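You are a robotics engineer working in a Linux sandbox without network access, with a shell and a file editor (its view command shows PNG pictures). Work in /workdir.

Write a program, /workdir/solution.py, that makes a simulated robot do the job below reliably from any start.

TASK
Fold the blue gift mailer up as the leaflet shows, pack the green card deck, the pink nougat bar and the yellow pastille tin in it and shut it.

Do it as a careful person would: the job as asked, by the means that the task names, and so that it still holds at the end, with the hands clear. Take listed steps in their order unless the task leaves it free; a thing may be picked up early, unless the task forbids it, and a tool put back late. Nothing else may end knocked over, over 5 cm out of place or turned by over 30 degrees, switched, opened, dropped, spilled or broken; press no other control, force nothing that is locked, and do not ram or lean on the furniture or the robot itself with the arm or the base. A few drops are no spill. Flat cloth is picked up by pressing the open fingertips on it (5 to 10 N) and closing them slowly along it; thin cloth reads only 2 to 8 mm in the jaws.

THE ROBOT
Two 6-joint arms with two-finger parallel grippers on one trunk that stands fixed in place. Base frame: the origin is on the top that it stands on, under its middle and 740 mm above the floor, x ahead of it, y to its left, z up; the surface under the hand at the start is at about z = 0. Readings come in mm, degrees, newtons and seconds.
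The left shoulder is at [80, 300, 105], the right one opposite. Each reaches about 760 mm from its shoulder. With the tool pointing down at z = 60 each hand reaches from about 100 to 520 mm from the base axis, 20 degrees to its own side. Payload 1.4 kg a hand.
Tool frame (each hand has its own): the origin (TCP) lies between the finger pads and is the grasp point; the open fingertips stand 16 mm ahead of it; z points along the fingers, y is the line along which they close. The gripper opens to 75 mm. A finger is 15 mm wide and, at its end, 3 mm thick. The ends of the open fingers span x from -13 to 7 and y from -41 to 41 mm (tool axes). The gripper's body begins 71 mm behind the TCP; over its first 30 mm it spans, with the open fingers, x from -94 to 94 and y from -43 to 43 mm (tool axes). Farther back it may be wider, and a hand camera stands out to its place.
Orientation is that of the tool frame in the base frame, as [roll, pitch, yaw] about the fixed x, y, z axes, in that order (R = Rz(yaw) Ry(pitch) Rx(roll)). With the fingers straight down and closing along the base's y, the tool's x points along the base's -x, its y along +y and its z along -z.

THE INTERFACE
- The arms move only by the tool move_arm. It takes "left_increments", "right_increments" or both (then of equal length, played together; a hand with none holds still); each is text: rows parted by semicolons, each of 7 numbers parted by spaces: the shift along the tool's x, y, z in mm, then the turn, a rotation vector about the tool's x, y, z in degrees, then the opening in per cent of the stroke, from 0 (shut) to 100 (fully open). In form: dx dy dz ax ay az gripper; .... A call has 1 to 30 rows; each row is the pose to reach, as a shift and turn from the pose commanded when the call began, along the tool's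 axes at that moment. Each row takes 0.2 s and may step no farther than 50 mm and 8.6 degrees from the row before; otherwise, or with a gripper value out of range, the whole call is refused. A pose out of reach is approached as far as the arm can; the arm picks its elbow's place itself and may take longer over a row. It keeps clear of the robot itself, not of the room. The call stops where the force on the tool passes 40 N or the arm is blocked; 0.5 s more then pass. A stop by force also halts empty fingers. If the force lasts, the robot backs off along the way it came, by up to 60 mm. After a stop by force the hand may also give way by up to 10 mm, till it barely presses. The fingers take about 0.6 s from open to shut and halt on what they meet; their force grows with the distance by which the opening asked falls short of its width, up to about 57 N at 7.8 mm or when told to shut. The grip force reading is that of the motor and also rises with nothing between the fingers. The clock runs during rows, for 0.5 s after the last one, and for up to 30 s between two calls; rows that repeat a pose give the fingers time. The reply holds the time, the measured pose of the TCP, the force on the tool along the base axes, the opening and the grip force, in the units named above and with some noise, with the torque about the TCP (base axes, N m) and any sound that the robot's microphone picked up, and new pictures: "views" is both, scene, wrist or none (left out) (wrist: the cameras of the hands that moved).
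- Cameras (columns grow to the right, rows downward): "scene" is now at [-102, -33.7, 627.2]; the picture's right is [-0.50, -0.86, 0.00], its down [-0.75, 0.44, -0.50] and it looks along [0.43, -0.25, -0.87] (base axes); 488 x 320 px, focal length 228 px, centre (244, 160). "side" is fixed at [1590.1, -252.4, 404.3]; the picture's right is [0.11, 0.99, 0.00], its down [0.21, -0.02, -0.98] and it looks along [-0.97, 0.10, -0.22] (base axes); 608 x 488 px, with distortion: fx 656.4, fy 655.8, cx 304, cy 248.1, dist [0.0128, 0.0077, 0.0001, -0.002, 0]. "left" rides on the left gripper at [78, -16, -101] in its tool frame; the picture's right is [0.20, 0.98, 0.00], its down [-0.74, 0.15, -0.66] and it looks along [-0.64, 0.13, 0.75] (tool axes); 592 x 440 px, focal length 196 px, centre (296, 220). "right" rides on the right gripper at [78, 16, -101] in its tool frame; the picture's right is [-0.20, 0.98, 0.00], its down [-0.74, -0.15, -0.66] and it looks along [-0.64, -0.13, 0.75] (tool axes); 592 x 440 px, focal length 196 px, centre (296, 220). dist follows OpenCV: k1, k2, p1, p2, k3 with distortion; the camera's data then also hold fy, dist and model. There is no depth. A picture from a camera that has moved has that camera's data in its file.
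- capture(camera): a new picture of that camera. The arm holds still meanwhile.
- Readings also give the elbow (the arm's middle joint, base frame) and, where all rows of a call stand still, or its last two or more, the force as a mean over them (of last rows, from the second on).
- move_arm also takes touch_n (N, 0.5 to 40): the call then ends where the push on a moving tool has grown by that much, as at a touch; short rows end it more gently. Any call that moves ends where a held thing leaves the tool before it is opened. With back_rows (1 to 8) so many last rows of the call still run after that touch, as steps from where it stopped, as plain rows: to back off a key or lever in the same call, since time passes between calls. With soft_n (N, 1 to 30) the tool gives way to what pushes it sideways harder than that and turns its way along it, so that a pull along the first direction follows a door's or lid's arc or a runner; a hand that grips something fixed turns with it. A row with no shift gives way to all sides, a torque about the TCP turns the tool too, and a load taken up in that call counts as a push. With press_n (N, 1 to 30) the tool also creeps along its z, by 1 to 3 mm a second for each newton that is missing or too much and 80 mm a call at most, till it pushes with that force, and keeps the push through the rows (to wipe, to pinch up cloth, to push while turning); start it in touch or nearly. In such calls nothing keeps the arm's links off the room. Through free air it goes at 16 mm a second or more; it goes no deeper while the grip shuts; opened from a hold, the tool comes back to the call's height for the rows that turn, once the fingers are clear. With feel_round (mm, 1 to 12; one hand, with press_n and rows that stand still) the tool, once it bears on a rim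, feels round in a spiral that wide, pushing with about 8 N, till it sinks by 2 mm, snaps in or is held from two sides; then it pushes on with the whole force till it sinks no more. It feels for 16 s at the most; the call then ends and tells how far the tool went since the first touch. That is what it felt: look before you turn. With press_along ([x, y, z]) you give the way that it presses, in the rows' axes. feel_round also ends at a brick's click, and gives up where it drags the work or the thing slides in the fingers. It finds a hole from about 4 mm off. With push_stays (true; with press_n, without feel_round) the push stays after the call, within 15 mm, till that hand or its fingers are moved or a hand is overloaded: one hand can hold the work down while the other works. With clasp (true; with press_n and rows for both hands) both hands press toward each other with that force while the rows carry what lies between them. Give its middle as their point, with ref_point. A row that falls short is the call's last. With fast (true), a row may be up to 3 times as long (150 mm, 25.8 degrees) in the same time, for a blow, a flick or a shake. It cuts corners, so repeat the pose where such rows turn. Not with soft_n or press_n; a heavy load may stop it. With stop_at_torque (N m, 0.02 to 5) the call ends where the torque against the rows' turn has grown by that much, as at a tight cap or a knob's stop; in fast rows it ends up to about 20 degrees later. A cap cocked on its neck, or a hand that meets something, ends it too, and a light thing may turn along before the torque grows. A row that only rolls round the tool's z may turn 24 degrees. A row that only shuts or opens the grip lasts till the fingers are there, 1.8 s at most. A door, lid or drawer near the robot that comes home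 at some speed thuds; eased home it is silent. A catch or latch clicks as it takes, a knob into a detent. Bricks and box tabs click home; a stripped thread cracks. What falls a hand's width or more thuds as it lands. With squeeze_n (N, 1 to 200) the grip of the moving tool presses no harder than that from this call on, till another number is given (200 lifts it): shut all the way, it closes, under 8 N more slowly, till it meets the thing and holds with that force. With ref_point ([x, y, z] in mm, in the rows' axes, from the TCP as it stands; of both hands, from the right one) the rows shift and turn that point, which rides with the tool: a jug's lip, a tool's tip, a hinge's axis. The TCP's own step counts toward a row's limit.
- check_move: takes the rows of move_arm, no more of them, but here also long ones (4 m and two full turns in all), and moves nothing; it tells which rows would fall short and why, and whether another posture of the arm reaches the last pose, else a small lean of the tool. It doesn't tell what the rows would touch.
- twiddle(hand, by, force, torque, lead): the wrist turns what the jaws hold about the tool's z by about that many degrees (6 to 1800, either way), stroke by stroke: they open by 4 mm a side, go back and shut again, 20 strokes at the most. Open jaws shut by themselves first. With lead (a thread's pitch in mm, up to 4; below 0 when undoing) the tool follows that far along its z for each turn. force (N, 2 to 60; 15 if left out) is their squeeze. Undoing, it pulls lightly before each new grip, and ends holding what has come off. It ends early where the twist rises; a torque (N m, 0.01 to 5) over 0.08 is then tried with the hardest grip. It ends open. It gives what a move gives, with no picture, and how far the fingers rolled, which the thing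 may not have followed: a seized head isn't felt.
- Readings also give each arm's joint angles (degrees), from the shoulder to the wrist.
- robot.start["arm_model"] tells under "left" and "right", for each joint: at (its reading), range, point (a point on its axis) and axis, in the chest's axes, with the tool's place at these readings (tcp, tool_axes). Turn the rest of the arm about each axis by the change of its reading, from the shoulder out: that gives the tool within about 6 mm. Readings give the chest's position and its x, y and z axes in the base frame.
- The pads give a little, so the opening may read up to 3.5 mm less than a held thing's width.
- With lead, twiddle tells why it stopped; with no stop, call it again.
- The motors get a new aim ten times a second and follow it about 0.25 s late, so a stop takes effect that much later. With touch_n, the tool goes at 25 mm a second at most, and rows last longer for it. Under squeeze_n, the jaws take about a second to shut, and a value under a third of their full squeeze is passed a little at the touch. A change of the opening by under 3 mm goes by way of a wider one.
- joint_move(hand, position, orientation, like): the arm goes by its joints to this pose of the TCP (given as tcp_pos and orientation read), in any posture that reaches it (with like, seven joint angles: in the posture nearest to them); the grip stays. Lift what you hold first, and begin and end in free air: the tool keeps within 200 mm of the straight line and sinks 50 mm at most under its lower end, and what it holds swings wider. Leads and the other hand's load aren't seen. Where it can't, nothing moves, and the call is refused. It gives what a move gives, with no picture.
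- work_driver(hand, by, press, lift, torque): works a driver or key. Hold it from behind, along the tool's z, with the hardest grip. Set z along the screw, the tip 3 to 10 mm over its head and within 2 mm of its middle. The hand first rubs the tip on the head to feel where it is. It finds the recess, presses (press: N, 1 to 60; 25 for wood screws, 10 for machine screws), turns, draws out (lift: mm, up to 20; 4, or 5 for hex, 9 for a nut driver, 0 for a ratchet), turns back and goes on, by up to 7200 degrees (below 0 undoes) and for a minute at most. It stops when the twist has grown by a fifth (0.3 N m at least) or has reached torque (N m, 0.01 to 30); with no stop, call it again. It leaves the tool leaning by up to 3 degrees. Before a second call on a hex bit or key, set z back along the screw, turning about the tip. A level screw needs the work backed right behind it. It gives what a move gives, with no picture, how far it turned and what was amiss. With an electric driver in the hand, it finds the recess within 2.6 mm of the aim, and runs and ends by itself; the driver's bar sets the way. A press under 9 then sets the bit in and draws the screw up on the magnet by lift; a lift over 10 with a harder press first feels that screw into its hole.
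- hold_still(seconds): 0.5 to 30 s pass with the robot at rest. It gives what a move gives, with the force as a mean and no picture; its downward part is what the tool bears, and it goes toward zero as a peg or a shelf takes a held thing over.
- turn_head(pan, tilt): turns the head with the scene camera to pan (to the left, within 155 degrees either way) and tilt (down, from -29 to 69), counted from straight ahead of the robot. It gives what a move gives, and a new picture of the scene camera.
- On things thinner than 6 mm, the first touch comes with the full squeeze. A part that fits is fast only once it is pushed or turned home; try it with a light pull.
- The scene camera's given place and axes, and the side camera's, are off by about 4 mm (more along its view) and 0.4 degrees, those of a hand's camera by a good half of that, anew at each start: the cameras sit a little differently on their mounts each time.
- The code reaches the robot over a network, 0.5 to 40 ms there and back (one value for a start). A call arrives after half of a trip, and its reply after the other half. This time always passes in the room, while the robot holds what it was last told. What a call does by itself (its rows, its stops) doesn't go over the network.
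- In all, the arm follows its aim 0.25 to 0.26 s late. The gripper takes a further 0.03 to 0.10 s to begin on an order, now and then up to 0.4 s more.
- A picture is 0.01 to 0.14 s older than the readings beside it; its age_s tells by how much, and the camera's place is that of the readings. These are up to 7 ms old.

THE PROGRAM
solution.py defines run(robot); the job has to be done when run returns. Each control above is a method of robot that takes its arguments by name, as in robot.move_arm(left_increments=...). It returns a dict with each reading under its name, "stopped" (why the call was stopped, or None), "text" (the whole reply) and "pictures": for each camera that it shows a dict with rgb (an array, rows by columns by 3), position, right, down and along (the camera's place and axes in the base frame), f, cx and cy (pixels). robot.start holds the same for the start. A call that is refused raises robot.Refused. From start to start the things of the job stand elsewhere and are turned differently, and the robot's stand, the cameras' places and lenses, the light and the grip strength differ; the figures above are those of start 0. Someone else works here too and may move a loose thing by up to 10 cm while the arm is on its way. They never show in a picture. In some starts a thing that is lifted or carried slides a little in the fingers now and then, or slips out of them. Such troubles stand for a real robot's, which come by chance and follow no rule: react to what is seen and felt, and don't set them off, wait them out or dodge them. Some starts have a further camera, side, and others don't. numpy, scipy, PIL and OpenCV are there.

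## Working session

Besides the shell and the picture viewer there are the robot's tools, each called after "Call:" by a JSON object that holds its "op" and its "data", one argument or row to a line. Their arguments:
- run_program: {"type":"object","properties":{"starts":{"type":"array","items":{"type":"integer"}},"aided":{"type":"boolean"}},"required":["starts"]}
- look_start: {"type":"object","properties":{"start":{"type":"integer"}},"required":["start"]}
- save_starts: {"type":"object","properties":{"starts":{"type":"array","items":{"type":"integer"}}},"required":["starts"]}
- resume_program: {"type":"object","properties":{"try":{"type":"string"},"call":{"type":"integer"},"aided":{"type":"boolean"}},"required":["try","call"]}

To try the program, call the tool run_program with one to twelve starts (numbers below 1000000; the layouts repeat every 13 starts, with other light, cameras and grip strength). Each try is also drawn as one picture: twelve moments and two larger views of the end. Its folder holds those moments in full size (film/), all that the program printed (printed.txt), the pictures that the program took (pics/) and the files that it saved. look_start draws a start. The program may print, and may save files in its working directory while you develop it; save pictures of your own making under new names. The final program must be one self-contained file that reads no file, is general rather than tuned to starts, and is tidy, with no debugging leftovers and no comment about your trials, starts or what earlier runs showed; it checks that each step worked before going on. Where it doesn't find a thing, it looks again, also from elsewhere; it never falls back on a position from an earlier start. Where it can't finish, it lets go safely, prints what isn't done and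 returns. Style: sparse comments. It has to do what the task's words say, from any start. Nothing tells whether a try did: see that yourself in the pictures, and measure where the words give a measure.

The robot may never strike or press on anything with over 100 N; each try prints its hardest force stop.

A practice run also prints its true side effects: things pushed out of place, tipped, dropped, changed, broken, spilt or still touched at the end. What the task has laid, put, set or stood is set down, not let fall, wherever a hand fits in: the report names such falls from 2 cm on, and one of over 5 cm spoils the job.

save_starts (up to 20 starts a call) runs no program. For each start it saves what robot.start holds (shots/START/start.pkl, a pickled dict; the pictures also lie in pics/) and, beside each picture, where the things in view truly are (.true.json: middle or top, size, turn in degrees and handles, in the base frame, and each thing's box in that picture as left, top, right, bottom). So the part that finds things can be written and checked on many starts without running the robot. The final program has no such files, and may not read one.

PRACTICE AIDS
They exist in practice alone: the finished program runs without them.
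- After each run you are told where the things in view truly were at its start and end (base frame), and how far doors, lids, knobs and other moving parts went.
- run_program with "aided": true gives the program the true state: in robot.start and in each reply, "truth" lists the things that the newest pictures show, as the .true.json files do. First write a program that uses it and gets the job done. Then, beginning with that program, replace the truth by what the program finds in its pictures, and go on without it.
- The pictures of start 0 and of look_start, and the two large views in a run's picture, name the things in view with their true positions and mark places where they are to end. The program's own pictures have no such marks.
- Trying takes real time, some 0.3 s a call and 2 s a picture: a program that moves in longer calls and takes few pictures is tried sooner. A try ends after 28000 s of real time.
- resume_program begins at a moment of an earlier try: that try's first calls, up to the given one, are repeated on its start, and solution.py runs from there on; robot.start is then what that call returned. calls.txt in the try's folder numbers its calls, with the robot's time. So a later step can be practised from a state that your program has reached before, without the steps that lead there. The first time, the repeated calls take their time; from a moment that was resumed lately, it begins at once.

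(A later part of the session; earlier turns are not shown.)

```bash
cd /workdir && ls -la . src dev && wc src/*.py && cat src/a_geom.py
```

```text
.:
total 2052
drwxr-xr-x  9 agent agent    4096 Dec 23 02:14 .
drwxr-xr-x 22 root  root     4096 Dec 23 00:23 ..
drwxr-xr-x  2 agent agent    4096 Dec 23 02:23 dev
-rwxr-xr-x  1 agent agent     847 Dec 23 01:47 film
-rwxr-xr-x  1 agent agent    1228 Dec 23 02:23 mk
-rwxr-xr-x  1 agent agent      98 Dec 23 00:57 o
drwxr-xr-x  2 agent agent    4096 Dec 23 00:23 pics
-rwxr-xr-x  1 agent agent    1124 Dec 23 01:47 rs
drwxr-xr-x 32 agent agent    4096 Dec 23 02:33 runs
drwxr-xr-x 15 agent agent    4096 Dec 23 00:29 shots
-rw-r--r--  1 agent agent 2040682 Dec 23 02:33 solution.py
drwxr-xr-x  2 agent agent    4096 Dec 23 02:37 src
drwxr-xr-x  3 agent agent    4096 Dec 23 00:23 start0
drwxr-xr-x  5 agent agent    4096 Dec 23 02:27 tmp

dev:
total 152
drwxr-xr-x 2 agent agent  4096 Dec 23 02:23 .
drwxr-xr-x 9 agent agent  4096 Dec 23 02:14 ..
-rw-r--r-- 1 agent agent  3430 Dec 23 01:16 bot.py
-rw-r--r-- 1 agent agent   929 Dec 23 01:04 dry.py
-rw-r--r-- 1 agent agent   984 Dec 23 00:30 e1.py
-rw-r--r-- 1 agent agent  1592 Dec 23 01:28 e10.py
-rw-r--r-- 1 agent agent  1125 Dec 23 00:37 e2.py
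-rw-r--r-- 1 agent agent  1041 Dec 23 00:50 e3.py
-rw-r--r-- 1 agent agent  1221 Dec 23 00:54 e4.py
-rw-r--r-- 1 agent agent  1567 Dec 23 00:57 e5.py
-rw-r--r-- 1 agent agent  1428 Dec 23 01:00 e6.py
-rw-r--r-- 1 agent agent  1937 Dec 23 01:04 e7.py
-rw-r--r-- 1 agent agent  2857 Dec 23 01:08 e8.py
-rw-r--r-- 1 agent agent  1265 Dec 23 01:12 e9.py
-rw-r--r-- 1 agent agent   597 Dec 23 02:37 ex.py
-rw-r--r-- 1 agent agent  2450 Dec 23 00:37 kin.py
-rw-r--r-- 1 agent agent  3632 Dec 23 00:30 lib0.py
-rw-r--r-- 1 agent agent   866 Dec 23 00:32 mont.py
-rw-r--r-- 1 agent agent   799 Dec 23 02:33 p1.py
-rw-r--r-- 1 agent agent 17113 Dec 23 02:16 sim.py
-rw-r--r-- 1 agent agent  1186 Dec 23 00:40 t1.py
-rw-r--r-- 1 agent agent   717 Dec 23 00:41 t2.py
-rw-r--r-- 1 agent agent  2445 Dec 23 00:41 t3.py
-rw-r--r-- 1 agent agent  2248 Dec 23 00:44 t4.py
-rw-r--r-- 1 agent agent  1723 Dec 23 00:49 t5.py
-rw-r--r-- 1 agent agent   904 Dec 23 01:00 t6.py
-rw-r--r-- 1 agent agent  1004 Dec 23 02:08 t7.py
-rw-r--r-- 1 agent agent   807 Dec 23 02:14 t8.py
-rw-r--r-- 1 agent agent   622 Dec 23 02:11 t9.py
-rw-r--r-- 1 agent agent  5923 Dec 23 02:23 trace.py
-rw-r--r-- 1 agent agent  2547 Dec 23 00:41 vis0.py
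-rw-r--r-- 1 agent agent  1180 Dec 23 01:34 vt.py
-rw-r--r-- 1 agent agent  1708 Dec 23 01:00 x3.py

src:
total 84
drwxr-xr-x 2 agent agent  4096 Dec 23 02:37 .
drwxr-xr-x 9 agent agent  4096 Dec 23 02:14 ..
-rw-r--r-- 1 agent agent  8077 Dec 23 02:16 a_geom.py
-rw-r--r-- 1 agent agent 21152 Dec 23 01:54 b_see.py
-rw-r--r-- 1 agent agent 13878 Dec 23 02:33 c_rig.py
-rw-r--r-- 1 agent agent 13217 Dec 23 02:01 d_start.py
-rw-r--r-- 1 agent agent  4784 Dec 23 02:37 e_fold.py
-rw-r--r-- 1 agent agent   488 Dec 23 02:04 h_run.py
  210  1180  8077 src/a_geom.py
  408  2524 21152 src/b_see.py
  268  1700 13878 src/c_rig.py
  287  1572 13217 src/d_start.py
   98   638  4784 src/e_fold.py
   19    55   488 src/h_run.py
 1290  7669 61596 total
"""Folds the blue gift mailer, packs the deck, the nougat bar and the tin in it and shuts it.

Lengths are in mm, angles in degrees and poses are 4 x 4 matrices. A hand's pose is that of the
point between its fingertips. The mailer's frame lies under the middle of its base, with x towards
its right wall and y towards its lid.
"""
import itertools
from collections import namedtuple

import cv2
import numpy as np
from numpy.linalg import inv, norm
from scipy import ndimage
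from scipy.optimize import minimize
from scipy.spatial.transform import Rotation

X, Y, Z = np.eye(3)
HANDS = ("left", "right")
SIGN = {"left": -1, "right": 1}
OTHER = {"left": "right", "right": "left"}


class Trouble(Exception):
    """A step that did not work."""


# ---------------------------------------------------------------- geometry

def sin(deg):
    return np.sin(np.radians(deg))


def cos(deg):
    return np.cos(np.radians(deg))


def heading(v):
    return np.degrees(np.arctan2(v[1], v[0]))


def wrap(deg):
    return (deg + 180) % 360 - 180


def shift(x=0.0, y=0.0, z=0.0):
    pose = np.eye(4)
    pose[:3, 3] = x, y, z
    return pose


def turn(vector, about=None):
    pose = np.eye(4)
    pose[:3, :3] = cv2.Rodrigues(np.radians(np.asarray(vector, float)))[0]
    if about is not None:
        pose[:3, 3] = about - pose[:3, :3] @ about
    return pose


def turn_of(pose):
    return Rotation.from_matrix(pose[:3, :3]).as_rotvec(degrees=True)


def planar(x, y, yaw):
    return shift(x, y) @ turn(yaw * Z)


def apply(pose, points):
    return np.asarray(points, float) @ pose[:3, :3].T + pose[:3, 3]


def blend(a, b, share):
    pose = a @ turn(share * turn_of(inv(a) @ b))
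    pose[:3, 3] += share * (b[:3, 3] - a[:3, 3])
    return pose


def cuboid(xs, ys, zs):
    return np.array(list(itertools.product(xs, ys, zs)), float)


def to_segment(points, a, b):
    share = np.clip((points - a) @ (b - a) / ((b - a) @ (b - a)), 0, 1)
    return norm(points - a - share[:, None] * (b - a), axis=1)


# ---------------------------------------------------------------- the arms

LOW = np.array([-148.0, -88, 2, -88, 2, -118])
HIGH = np.array([173.0, 118, 175, 88, 178, 118])
UPPER, FORE, WRIST = 264.0, np.array([-60.0, 0, 245]), 74.0
WRIST_TO_TIP = np.array([45.0, 0, 182.3])
TIP_TO_TCP = shift(-1, 0, -16)
STROKE = 75.0
MAST = [(30 * X, 600 * Z - 182 * X, 21), (0 * Z, 80 * Z, 36)]
# Sections of a finger: z, least x and thickness.
FINGER = [(0, -5, 1.5), (-16, -15, 3.5), (-27, -25, 5.5), (-56, -57, 16), (-70, -93, 21), (-80, -93, 21)]
# Spheres round the camera, the wrist and the housing, which the robot keeps off its own body.
BULK = np.array([(77, 0, -117, 38), (-45, 0, -180, 42)]
                + [(x, s * y, -86, 32) for x, y in ((-75, 34), (-45, 48), (-10, 32)) for s in (1, -1)], float)


def shoulder(hand):
    return np.array([60.0, -300 * SIGN[hand], 105.1])


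def links(hand, q):
    """Poses of the shoulder, elbow, forearm's end, wrist and fingertips."""
    s = SIGN[hand]
    chain = [shift(*shoulder(hand)) @ turn(s * q[0] * Z) @ shift(20) @ turn(q[1] * Y)]
    chain.append(chain[-1] @ shift(z=UPPER) @ turn(q[2] * Y))
    chain.append(chain[-1] @ shift(*FORE) @ turn(q[3] * Y))
    chain.append(chain[-1] @ shift(z=WRIST))
    chain.append(chain[-1] @ turn(s * (q[4] - 90) * X) @ turn(s * q[5] * Z) @ shift(*WRIST_TO_TIP))
    return chain


def solve(hand, pose):
    """Joint angles for a pose, and how far they keep from the limits."""
    s = SIGN[hand]
    wrist = apply(pose, -WRIST_TO_TIP) - shoulder(hand)
    swing = heading(wrist)
    back = turn(-swing * Z)
    rest = back @ pose
    pitch = heading(rest[[2, 0], 2]) % 360
    rest = turn(-pitch * Y) @ rest
    side = heading([rest[2, 2], -rest[1, 2]])
    roll = heading((turn(-side * X) @ rest)[:2, 0])
    x, _, z = apply(back, wrist) - [20 + WRIST * sin(pitch), 0, WRIST * cos(pitch)]
    span, fore = np.hypot(x, z), norm(FORE)
    bend = np.degrees(np.arccos(np.clip((span ** 2 - UPPER ** 2 - fore ** 2) / (2 * UPPER * fore), -1, 1)))
    lift = heading([z, x]) - heading([UPPER + fore * cos(bend), fore * sin(bend)])
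    elbow = bend - heading(FORE[[2, 0]])
    q = np.array([s * swing, lift, elbow, pitch - lift - elbow, 90 + s * side, s * roll])
    return q, min((q - LOW).min(), (HIGH - q).min(), (UPPER + fore - 6 - span) / 2)


def body_gap(hand, q):
    """Clearance of the hand from its own arm and from the mast."""
    chain = links(hand, q)
    balls = apply(chain[4], BULK[:, :3])
    bars = [(chain[0][:3, 3], chain[1][:3, 3], 36), (shoulder(hand) * [1, 1, 0], shoulder(hand), 54), *MAST]
    return min((to_segment(balls, a, b) - BULK[:, 3] - radius).min() for a, b, radius in bars)


def hand_shapes(hand, opening):
    """Corners of the convex parts of a hand in its own frame."""
    shapes = []
    for s, sections in itertools.product((1, -1), (FINGER[:4], FINGER[3:])):
        shapes.append(np.vstack([cuboid((x, 5 - z / 40), (s * opening / 2, s * (opening / 2 + thick)), (z,))
                                 for z, x, thick in sections]))
    shapes.append(cuboid((-95, 7), (-43, 43), (-111, -80)))
    shapes.append(np.array([(32 * cos(a) - 45, 32 * sin(a), z) for a in range(0, 360, 45) for z in (-215, -111)]))
    shapes.append(cuboid((66, 100), (-20, 20), (-145, -110)) + 16 * SIGN[hand] * Y)
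    shapes.append(cuboid((-20, 70), (-5, 5), (-140, -125)) + 10 * SIGN[hand] * Y)
    return shapes


def arm_shapes(hand, q):
    chain = links(hand, q)
    return [apply(chain[0], cuboid((-34, 34), (-36, 36), (-40, UPPER))),
            apply(chain[1], cuboid((-90, 34), (-42, 42), (-34, 60))),
            apply(chain[1], cuboid((-92, -28), (-34, 34), (0, 275))),
            apply(chain[3], cuboid((-32, 78), (-34, 34), (-WRIST - 30, 32))),
            cuboid((-42, 42), (-42, 42), (-105, 0)) + shoulder(hand)]


# ---------------------------------------------------------------- the mailer

CARD = 3.0
PIVOT = CARD / 2


def make_panels():
    """name: parent, point on the crease, axis of the crease, outline in the flat blank."""
    def whole(half):
        return half + [(-x, y) for x, y in half[::-1]]

    ear = [(90, 57), (135, 56.5), (140, 61), (140, 108), (117, 124), (90, 124.5)]
    wing = [(82, 129), (95, 131), (108, 136), (120, 144.5), (133, 156), (146.5, 172), (146.5, 202.5), (82, 225)]
    tuck = [(79.5, 231.6), (79.5, 273), (77.5, 283), (72.5, 290.5), (65, 295.7), (56, 297.5)]
    panels = {"base": (None, (0, 0), X, whole([(93, -54), (93, 54)])),
              "front": ("base", (0, -54), -X, whole([(90, -127), (90, -54)])),
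              "back": ("base", (0, 54), X, whole([(90, 54), (90, 127)])),
              "lid": ("back", (0, 127), X, whole([(83, 127), (83, 231.6)])),
              "tuck": ("lid", (0, 231.6), X, whole(tuck))}
    for side, s in SIGN.items():
        for name, parent, outline in (
                ("front ear", "front", [(x, -y) for x, y in ear[::-1]]),
                ("back ear", "back", ear),
                ("wing", "lid", wing),
                ("outer", "base", [(93, -54), (166.4, -54), (166.4, 54), (93, 54)]),
                ("top", f"{side} outer", [(166.4, -51), (173, -51), (173, 51), (166.4, 51)]),
                ("inner", f"{side} top", [(173, -51), (243.5, -48), (243.5, 48), (173, 51)])):
            panels[f"{side} {name}"] = (parent, (s * outline[0][0], 0), -s * Y, [(s * x, y) for x, y in outline[::s]])
    return {name: (parent, np.array([*point, PIVOT]), axis, np.array([(x, y, PIVOT) for x, y in outline]))
            for name, (parent, point, axis, outline) in panels.items()}


PANELS = make_panels()
CREASES = list(PANELS)[1:]
ITEMS = {"green card deck": (88, 57, 16), "pink nougat bar": (115, 36, 16), "yellow pastille tin": (75, 50, 16)}


def fold(angles, base=np.eye(4)):
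    """For each panel, the pose that takes it from the flat blank to where these angles put it."""
    poses = {"base": base}
    for name in CREASES:
        parent, point, axis, _ = PANELS[name]
        poses[name] = poses[parent] @ turn(angles.get(name, 0) * axis, point)
    return poses
```

```bash
cd /workdir && cat src/c_rig.py src/e_fold.py src/h_run.py
```

```text
# ---------------------------------------------------------------- moving

# A goal is a pose, reached on a straight line, or six joint angles, or None to stay.
Step = namedtuple("Step", "goal opening speed wait", defaults=(None, None, 100, 0))
ROW = 0.2
STIFFNESS = 1000 * np.array([300, 400, 440, 60, 18, 15])
REST = np.array([-25.0, -20, 112, 72, 90, 0])


def tool(tip, azimuth, lean=0.0, spin=0.0):
    """A hand whose fingers lean from straight down towards the azimuth. With no spin its camera is on top."""
    return shift(*tip) @ turn(azimuth * Z) @ turn(-lean * Y) @ turn(180 * X) @ turn(spin * Z)


def mirrored(hand, pose):
    """The left hand's counterpart of a right hand's pose in the mailer's frame."""
    return pose if hand == "right" else np.diag([-1, 1, 1, 1]) @ pose @ np.diag([1, -1, 1, 1])


FINGER_BALLS = np.array([[0, 1, -4, 4], [-4, 2, -16, 8], [-3, 3, -31, 8], [-20, 3, -31, 8], [-5, 6, -49, 11],
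                         [-22, 6, -49, 11], [-39, 6, -51, 11], [-7, 10, -69, 14], [-32, 10, -69, 14],
                         [-57, 10, -70, 14], [-81, 10, -79, 14]], float)
PALM_BALLS = np.array([[x, y, -95, 20] for x in (-79, -56, -32, -9) for y in (-26, 0, 26)]
                      + [[-45, 0, z, 35] for z in (-130, -158, -186)] + [[20, 0, -132, 15], [45, 0, -132, 15]], float)


def arm_balls(hand, q, tip, opening):
    """Spheres that fill a hand and its arm; those of the fingers come first."""
    finger = FINGER_BALLS + [0, opening / 2, 0, 0]
    balls = np.vstack([finger, finger * [1, -1, 1, 1], PALM_BALLS, [83, 16 * SIGN[hand], -127, 28]])
    chain = links(hand, q)
    arm = [apply(chain[3], [(0, 0, -WRIST), (20, 0, -35), (48, 0, 0)]),
           apply(chain[1], [(-60, 0, z) for z in range(0, 250, 50)]),
           apply(chain[0], [(0, 0, z) for z in range(0, 270, 53)])]
    return np.vstack([np.c_[apply(tip, balls[:, :3]), balls[:, 3]], np.c_[np.vstack(arm), np.full(14, 38)]])


def slab(pose, corners):
    low, high = corners.min(0), corners.max(0)
    return pose @ shift(*(low + high) / 2), (high - low) / 2


FEET = np.array([[0, 0, 0], *[shoulder(hand) * [1, 1, 0] for hand in HANDS]])
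BODY = [slab(shift(30) @ turn(-19.5 * Y), cuboid((-15, 15), (-15, 15), (0, 640))),
        slab(np.eye(4), cuboid((-42, 42), (-42, 42), (0, 50))),
        *[slab(shift(*foot), cuboid((-42, 42), (-42, 42), (0, 140))) for foot in FEET[1:]]]


class Rig:
    """The robot with what it believes about itself and the things round it."""

    def __init__(self, robot):
        self.robot, self.reply, self.belief = robot, dict(robot.start), Belief()
        self.asked = {hand: self.joints(hand) for hand in HANDS}
        self.openings = {hand: self.width(hand) for hand in HANDS}
        self.adrift = set(HANDS)
        self.fixtures = list(BODY)
        self.items, self.loads, self.packed = {}, {}, []
        self.table = None
        self.clicks = 0
        self.random = np.random.default_rng(0)

    def joints(self, hand):
        return np.delete(self.reply[hand + "_joint angles"], 2)

    def width(self, hand):
        return self.reply[hand + "_opening"]

    def force(self, hand):
        return np.array(self.reply[hand + "_contact_force"])

    def pose(self, hand):
        return self.belief.hand(hand, self.joints(hand))

    def goal(self, hand):
        return self.belief.hand(hand, self.asked[hand])

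    def call(self, control, **arguments):
        """Uses one of the robot's controls and returns the views that come with the reply."""
        reply = getattr(self.robot, control)(**arguments)
        self.reply = {**{key: self.reply[key] for key in self.robot.start}, **reply}
        self.clicks += "click" in reply["text"]
        state = [{hand: read(hand) for hand in HANDS} for read in (self.joints, self.width)]
        return [self.belief.mount(View(name, picture, *state))
                for name, picture in (reply.get("pictures") or {}).items() if name in PART]

    def look(self, *cameras):
        return [view for camera in cameras for view in self.call("capture", camera=camera)]

    def rows(self, plans):
        """Joint angles and openings, row by row; the hands take their n-th steps together."""
        rows = {hand: [(self.asked[hand], self.openings[hand])] for hand in plans}
        for steps in itertools.zip_longest(*plans.values(), fillvalue=Step()):
            courses, count = [], 1
            for hand, step in zip(plans, steps):
                course = self.course(hand, rows[hand][-1][0], step.goal)
                marks = [links(hand, course(share))[4] for share in np.linspace(0, 1, 7)]
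                for a, b in zip(marks, marks[1:]):
                    way = max(norm((b - a)[:3, 3]), min(5.8, step.speed / 20) * norm(turn_of(inv(a) @ b)))
                    count = max(count, int(np.ceil(6 * way / (step.speed * ROW))))
                courses.append(course)
            for hand, step, course in zip(plans, steps, courses):
                opening = rows[hand][-1][1]
                change = 0 if step.opening is None else step.opening - opening
                levels = max(1, abs(change) // 3.2)
                rows[hand] += [(course(i / count), opening + change * np.ceil(levels * i / count) / levels)
                               for i in range(1, count + 1)]
                rows[hand] += rows[hand][-1:] * round(max(s.wait for s in steps) / ROW)
        return rows

    def course(self, hand, q, goal):
        if goal is None or goal.ndim == 1:
            return lambda share: q if goal is None else q + share * (goal - q)
        start = self.belief.hand(hand, q)

        def straight(share):
            joints, margin = self.belief.aim(hand, blend(start, goal, share))
            if margin < 0:
                raise Trouble(f"the {hand} hand cannot reach its place")
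            return joints
        return straight

    def move(self, plans, **options):
        """Plays lists of steps by hand. Returns whether a touch that was asked for ended them."""
        rows = self.rows(plans)
        for first in range(1, min(map(len, rows.values())), 30):
            texts = {}
            for hand in plans:
                back, lines = inv(links(hand, self.asked[hand])[4] @ TIP_TO_TCP), []
                for self.asked[hand], self.openings[hand] in rows[hand][first:first + 30]:
                    change = back @ links(hand, self.asked[hand])[4] @ TIP_TO_TCP
                    grip = np.clip(100 * self.openings[hand] / STROKE, 0, 100)
                    lines.append(" ".join(f"{value:.3f}" for value in (*change[:3, 3], *turn_of(change), grip)))
                texts[hand + "_increments"] = "; ".join(lines)
            self.call("move_arm", **texts, **options)
            if self.reply["stopped"] or any("out of reach" in key for key in self.reply):
                self.asked.update({hand: self.joints(hand) for hand in plans})
                self.adrift.update(plans)
                if self.reply["stopped"] and "touch_n" in options:
                    return True
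                raise Trouble(f"a move ended early: {self.reply['stopped'] or 'out of reach'}")
        return False

    def go(self, hand, *steps, **options):
        return self.move({hand: steps}, **options)

    def anchor(self, hand):
        """Makes the robot's commanded pose known again after a stop."""
        if hand in self.adrift:
            tcp = links(hand, self.asked[hand])[4] @ TIP_TO_TCP
            angles = Rotation.from_matrix(tcp[:3, :3]).as_euler("xyz", degrees=True)
            self.call("joint_move", hand=hand, position=tcp[:3, 3].tolist(), orientation=angles.tolist())
            self.adrift.remove(hand)

    def obstacles(self, panels=None, skip=()):
        panels = self.belief.panels() if panels is None else panels
        return (self.fixtures + [slab(panels[name], PANELS[name][3]) for name in panels if name not in skip]
                + [slab(pose, item_corners(name)) for name, pose in self.items.items() if name not in skip])

    def room(self, hand, opening, obstacles=None, other_q=None, floor=0.0):
        """A function that tells how clear of everything an arm is at given joint angles."""
        other = OTHER[hand]
        other_q = self.asked[other] if other_q is None else other_q
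        theirs = arm_balls(other, other_q, self.belief.hand(other, other_q), self.openings[other])
        slabs = [(shift(z=floor - 500), [2000, 2000, 500])] + (self.obstacles() if obstacles is None else obstacles)
        backs, halves = inv([pose for pose, _ in slabs]), np.array([half for _, half in slabs])

        def clearance(q):
            tip = self.belief.hand(hand, q)
            balls = arm_balls(hand, q, tip, opening)[:-6]
            if hand in self.loads:
                load = cuboid((-0.4, 0, 0.4), (-0.35, 0.35), (0,)) * ITEMS[self.loads[hand]]
                balls = np.vstack([balls, np.c_[apply(tip, load), np.full(len(load), 16)]])
            local = balls[:, :3] @ backs[:, :3, :3].transpose(0, 2, 1) + backs[:, None, :3, 3]
            gaps = np.vstack([norm(np.maximum(abs(local) - halves[:, None], 0), axis=2),
                              norm(balls[:, :3] - theirs[:, None, :3], axis=2) - theirs[:, 3:]])
            return min((gaps - balls[:, 3]).min(), 2 * body_gap(hand, q) + 4)
        return clearance

    def route(self, hand, end, clearance):
        """Joint angles to pass through on a clear way to the end."""
        start = self.asked[hand]
        needs = [(q, clearance(q) - 3) for q in (start, end)]

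        def free(q):
            return clearance(q) > min(14, *(need + abs(q - near).max() / 4 for near, need in needs))

        def open_way(a, b):
            shares = np.linspace(0, 1, 3 + int((abs(b - a) * [2, 2, 2, 1.3, 1, 0.7]).max() / 4))[1:-1]
            return all(free(a + share * (b - a)) for share in self.random.permutation(shares))

        if open_way(start, end):
            return [end]
        trees = [[[start]], [[end]]]
        for attempt in range(1500):
            spread = min(1.5, 0.3 + attempt / 100) * np.array([20, 18, 18, 22, 22, 25])
            via = start + self.random.uniform() * (end - start) + self.random.normal([0, -0.7, 0, 0, 0, 0]) * spread
            via = np.clip(via, np.maximum(LOW + 4, [-70, -30, 40, -90, 0, -120]), HIGH - 4)
            if not free(via):
                continue
            joined = [next((way + [via] for way in sorted(tree, key=lambda w: norm(w[-1] - via) + 30 * len(w))[:3]
                            if open_way(way[-1], via)), None) for tree in trees]
            if all(joined):
                return joined[0][1:] + joined[1][-2::-1]
            for tree, way in zip(trees, joined):
                tree += [way] if way else []
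        raise Trouble(f"the {hand} hand finds no clear way")

    def travel(self, hand, goal, opening=None):
        """Goes through free air to a pose or to joint angles."""
        end, margin = (goal, 1) if goal.ndim == 1 else self.belief.aim(hand, goal)
        if margin < 0:
            raise Trouble(f"the {hand} hand cannot reach its place")
        opening = self.openings[hand] if opening is None else opening
        if abs(end - self.asked[hand]).max() < 0.01 and opening == self.openings[hand]:
            return
        clearance = self.room(hand, self.width(hand) if hand in self.loads else opening)
        for spare in (2, 1, 0):
            way = self.route(hand, end, clearance)
            try:
                self.go(hand, Step(opening=opening), *[Step(q, speed=220) for q in way])
                return self.anchor(hand)
            except Trouble:
                if not spare:
                    raise

    def ease(self, hand, poses, clearance=None):
        """The least of the joint margins and clearances at these poses."""
        least = np.inf
        for pose in poses:
            q, margin = self.belief.aim(hand, pose)
            least = min(least, 2 * margin, clearance(q) if clearance and margin > 0 else 2 * body_gap(hand, q) + 4)
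            if least < -10:
                break
        return least

    def best(self, options, score, enough=10):
        """The first option that scores enough, or else the one that scores most."""
        scored = []
        for option in options:
            scored.append((score(option), option))
            if scored[-1][0] >= enough:
                break
        if not scored:
            raise Trouble("there is no room to work")
        return max(scored, key=lambda pair: pair[0])

    def pushing(self, hand, pose, force, point=(0, 0, 0)):
        """The pose to ask of the soft arm so that it stays at a pose while a point of the hand exerts a force."""
        q = self.belief.aim(hand, pose)[0]
        slopes = [apply(links(hand, q + d)[4] - links(hand, q)[4], point) / 0.01 for d in 0.01 * np.eye(6)]
        return self.belief.hand(hand, q + np.degrees(np.degrees(slopes @ np.asarray(force)) / STIFFNESS))

    def press(self, hand, pose, level, force):
        """Lowers the fingertips from just above a pose onto a surface till they push with about that force."""
        idle, tips = self.force(hand)[2], cuboid((-5, 5), np.array([-1, 1]) * (self.width(hand) / 2 + 1.5), (0,))
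        pose = shift(z=level - apply(pose, tips)[:, 2].min()) @ pose
        for depth in range(0, 21, 3):
            self.go(hand, Step(self.pushing(hand, shift(z=-depth) @ pose, -8 * Z), speed=40))
            if self.force(hand)[2] - idle > 5 and (self.pose(hand) - self.goal(hand))[2, 3] > 2:
                break
        else:
            raise Trouble(f"the {hand} hand feels nothing under it")
        q, sunk = self.joints(hand), level - (1.8 if self.width(hand) > 5 else 0.5)
        self.belief.learn(hand, lambda e: apply(self.belief.hand(hand, q, e), tips)[:, 2].min() - sunk, 0.4)
        self.go(hand, Step(self.pushing(hand, pose, -force * Z), speed=40))


# ---------------------------------------------------------------- folding

# Where the mailer stands while each side is folded.
STATION = {"right": planar(210, 60, -90), "left": planar(210, -60, -90)}
PINS = [tool((x, 38, CARD + 3), azimuth, lean, spin) for x, lean in ((-15, 30), (-50, 15))
        for spin in (90, 135, 45) for azimuth in (0, -25)]
WALK_OPENING = 44


def on_front(finger, angle, under, yaw, roll, lean):
    """A right hand with one finger against the front wall, its tip reaching that far under the wall's edge."""
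    pose = turn(yaw * Z) @ turn(roll * Y) @ tool((0, 0, 0), 90, lean)
    radius, under = (73, under) if angle + lean < 90 else (73 - under, 0)
    point = apply(fold({"front": angle})["front"], (42 + 23 * finger, -54 - radius, 0))
    return shift(*point) @ pose @ shift(-5, -finger * (WALK_OPENING / 2 + 1), under)


def front_course():
    """Poses and pushes by which the fingertips lift the edge by friction, in turns, and then fold the wall."""
    landing = shift(y=-4, z=0.5) @ on_front(-1, 0, 0, -4, -2, 0)
    walk = [(on_front(*pace), 8) for pace in (
        (-1, 0, 0.5, -4, -2, 0), (-1, 4, -1, -4, 3.5, 0), (1, 4, 1.8, 4, 3.5, 2), (1, 9, 2.5, 4, -4, 10),
        (-1, 9, 6.5, -4, -5, 10), (-1, 18, 6.5, -4, 8, 12), (1, 18, 13, 8, 8, 12), (1, 26, 12, 10, 4, 10))]
    arc = [(on_front(1, angle, 12, np.interp(angle, (26, 90), (10, 0)), 0, np.interp(angle, (80, 120), (10, 3))),
            np.interp(angle, (26, 70), (7, 2))) for angle in range(36, 137, 10)]
    return landing, walk, arc


def pin_ease(rig, box, hand):
    """The best way for the other hand to pin the base while this one folds the front wall, with its ease."""
    other, (landing, walk, arc) = OTHER[hand], front_course()
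    poses = [box @ mirrored(hand, pose) for pose, _ in [(shift(z=25) @ landing, 0)] + walk[6:0:-2] + arc[::5]]
    ease = rig.ease(hand, poses, rig.room(hand, WALK_OPENING, rig.fixtures, REST, floor=-20))
    if ease < 0:
        return ease - 20, PINS[0]
    wall = [slab(fold({"front": 137}, box)["front"], PANELS["front"][3])] + rig.fixtures
    rooms = [rig.room(other, 0, wall, rig.belief.aim(hand, pose)[0], floor=-20) for pose in poses[::-3]]
    room, pin = rig.best(PINS, lambda pin: rig.ease(other, [shift(z=z) @ box @ mirrored(hand, pin) for z in (0, 30)],
                                                    lambda q: min(room(q) for room in rooms)), 17)
    return min(ease, room), pin


def flat_place(rig):
    """A pose for the blank at which one hand can pin it and the other fold its front wall, and that hand."""
    def ease(option):
        box = option[0]
        gap = min(fixture_gap(rig, apply(box, FLAT)) - 2, inside_table(rig, apply(box, PANELS["base"][3])).min() - 10)
        return gap - 90 if gap < 10 else pin_ease(rig, *option)[0]

    places = sorted(cuboid(range(180, 301, 20), range(-200, 201, 20), range(-120, -59, 15)),
                    key=lambda place: norm(place - [205, 0, -90]))
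    return rig.best([(planar(*place), hand) for place in places for hand in HANDS], ease, 15)[1]


def fold_front(rig, hand):
    belief, other = rig.belief, OTHER[hand]

    def place(pose):
        return belief.box @ mirrored(hand, pose)

    _, pin = pin_ease(rig, belief.box, hand)
    landing, walk, arc = front_course()
    rig.travel(hand, REST)
    rig.travel(other, shift(z=30) @ place(pin), 0)
    check(rig, other, "scene", moved=1)
    rig.go(other, Step(shift(z=6) @ place(pin)))
    rig.press(other, place(pin), CARD, 27)

    def steps(course, speed):
        return [Step(rig.pushing(hand, place(pose), push * belief.box[:3, 1]), speed=speed) for pose, push in course]

    for _ in range(5):
        rig.travel(hand, place(shift(0, -5, 25) @ landing), WALK_OPENING)
        check(rig, hand, moved=1)
        rig.go(hand, Step(shift(z=5) @ place(landing), speed=60))
        rig.press(hand, place(landing), 0, 0)
        rig.go(hand, *steps(walk, 60))
        if gauge(rig, "front", (0, 40), hand) > 16:
            break
        rig.go(hand, Step(place(shift(0, -10, 25) @ landing)))
    else:
        raise Trouble("no finger got under the front wall")
    rig.go(hand, *steps(arc, 60), Step(wait=4))
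    gauge(rig, "front", (100, 140), hand)
    rig.go(hand, *steps(arc[:2:-1], 100), Step(place(shift(0, -12, 18) @ arc[3][0])))
    gauge(rig, "front", (0, 100), hand, other)


def gauge(rig, crease, span, *cameras):
    """Measures a crease's angle, which may be anywhere in a span."""
    belief, views = rig.belief, rig.look(*cameras)
    angle = max(np.arange(span[0], span[1] + 1, 4), key=lambda a: agreement(views, belief.panels({crease: a})))
    belief.expect(crease, angle, 4)
    belief.cov[PLACE, PLACE] += np.diag([4, 4, 0.6])
    belief.fit(views)
    return belief.angles[crease]


def raise_front(rig):
    goal, hand = flat_place(rig)
    slide(rig, goal)
    fold_front(rig, hand)


STAGES = [("find the mailer", survey), ("fold the front wall up", raise_front)]


def run(robot):
    rig = Rig(robot)
    for index, (_, stage) in enumerate(STAGES):
        try:
            stage(rig)
        except (Trouble, robot.Refused) as trouble:
            print(f"Stopped because {trouble}. Not done: " + "; ".join(name for name, _ in STAGES[index:]))
            return
```

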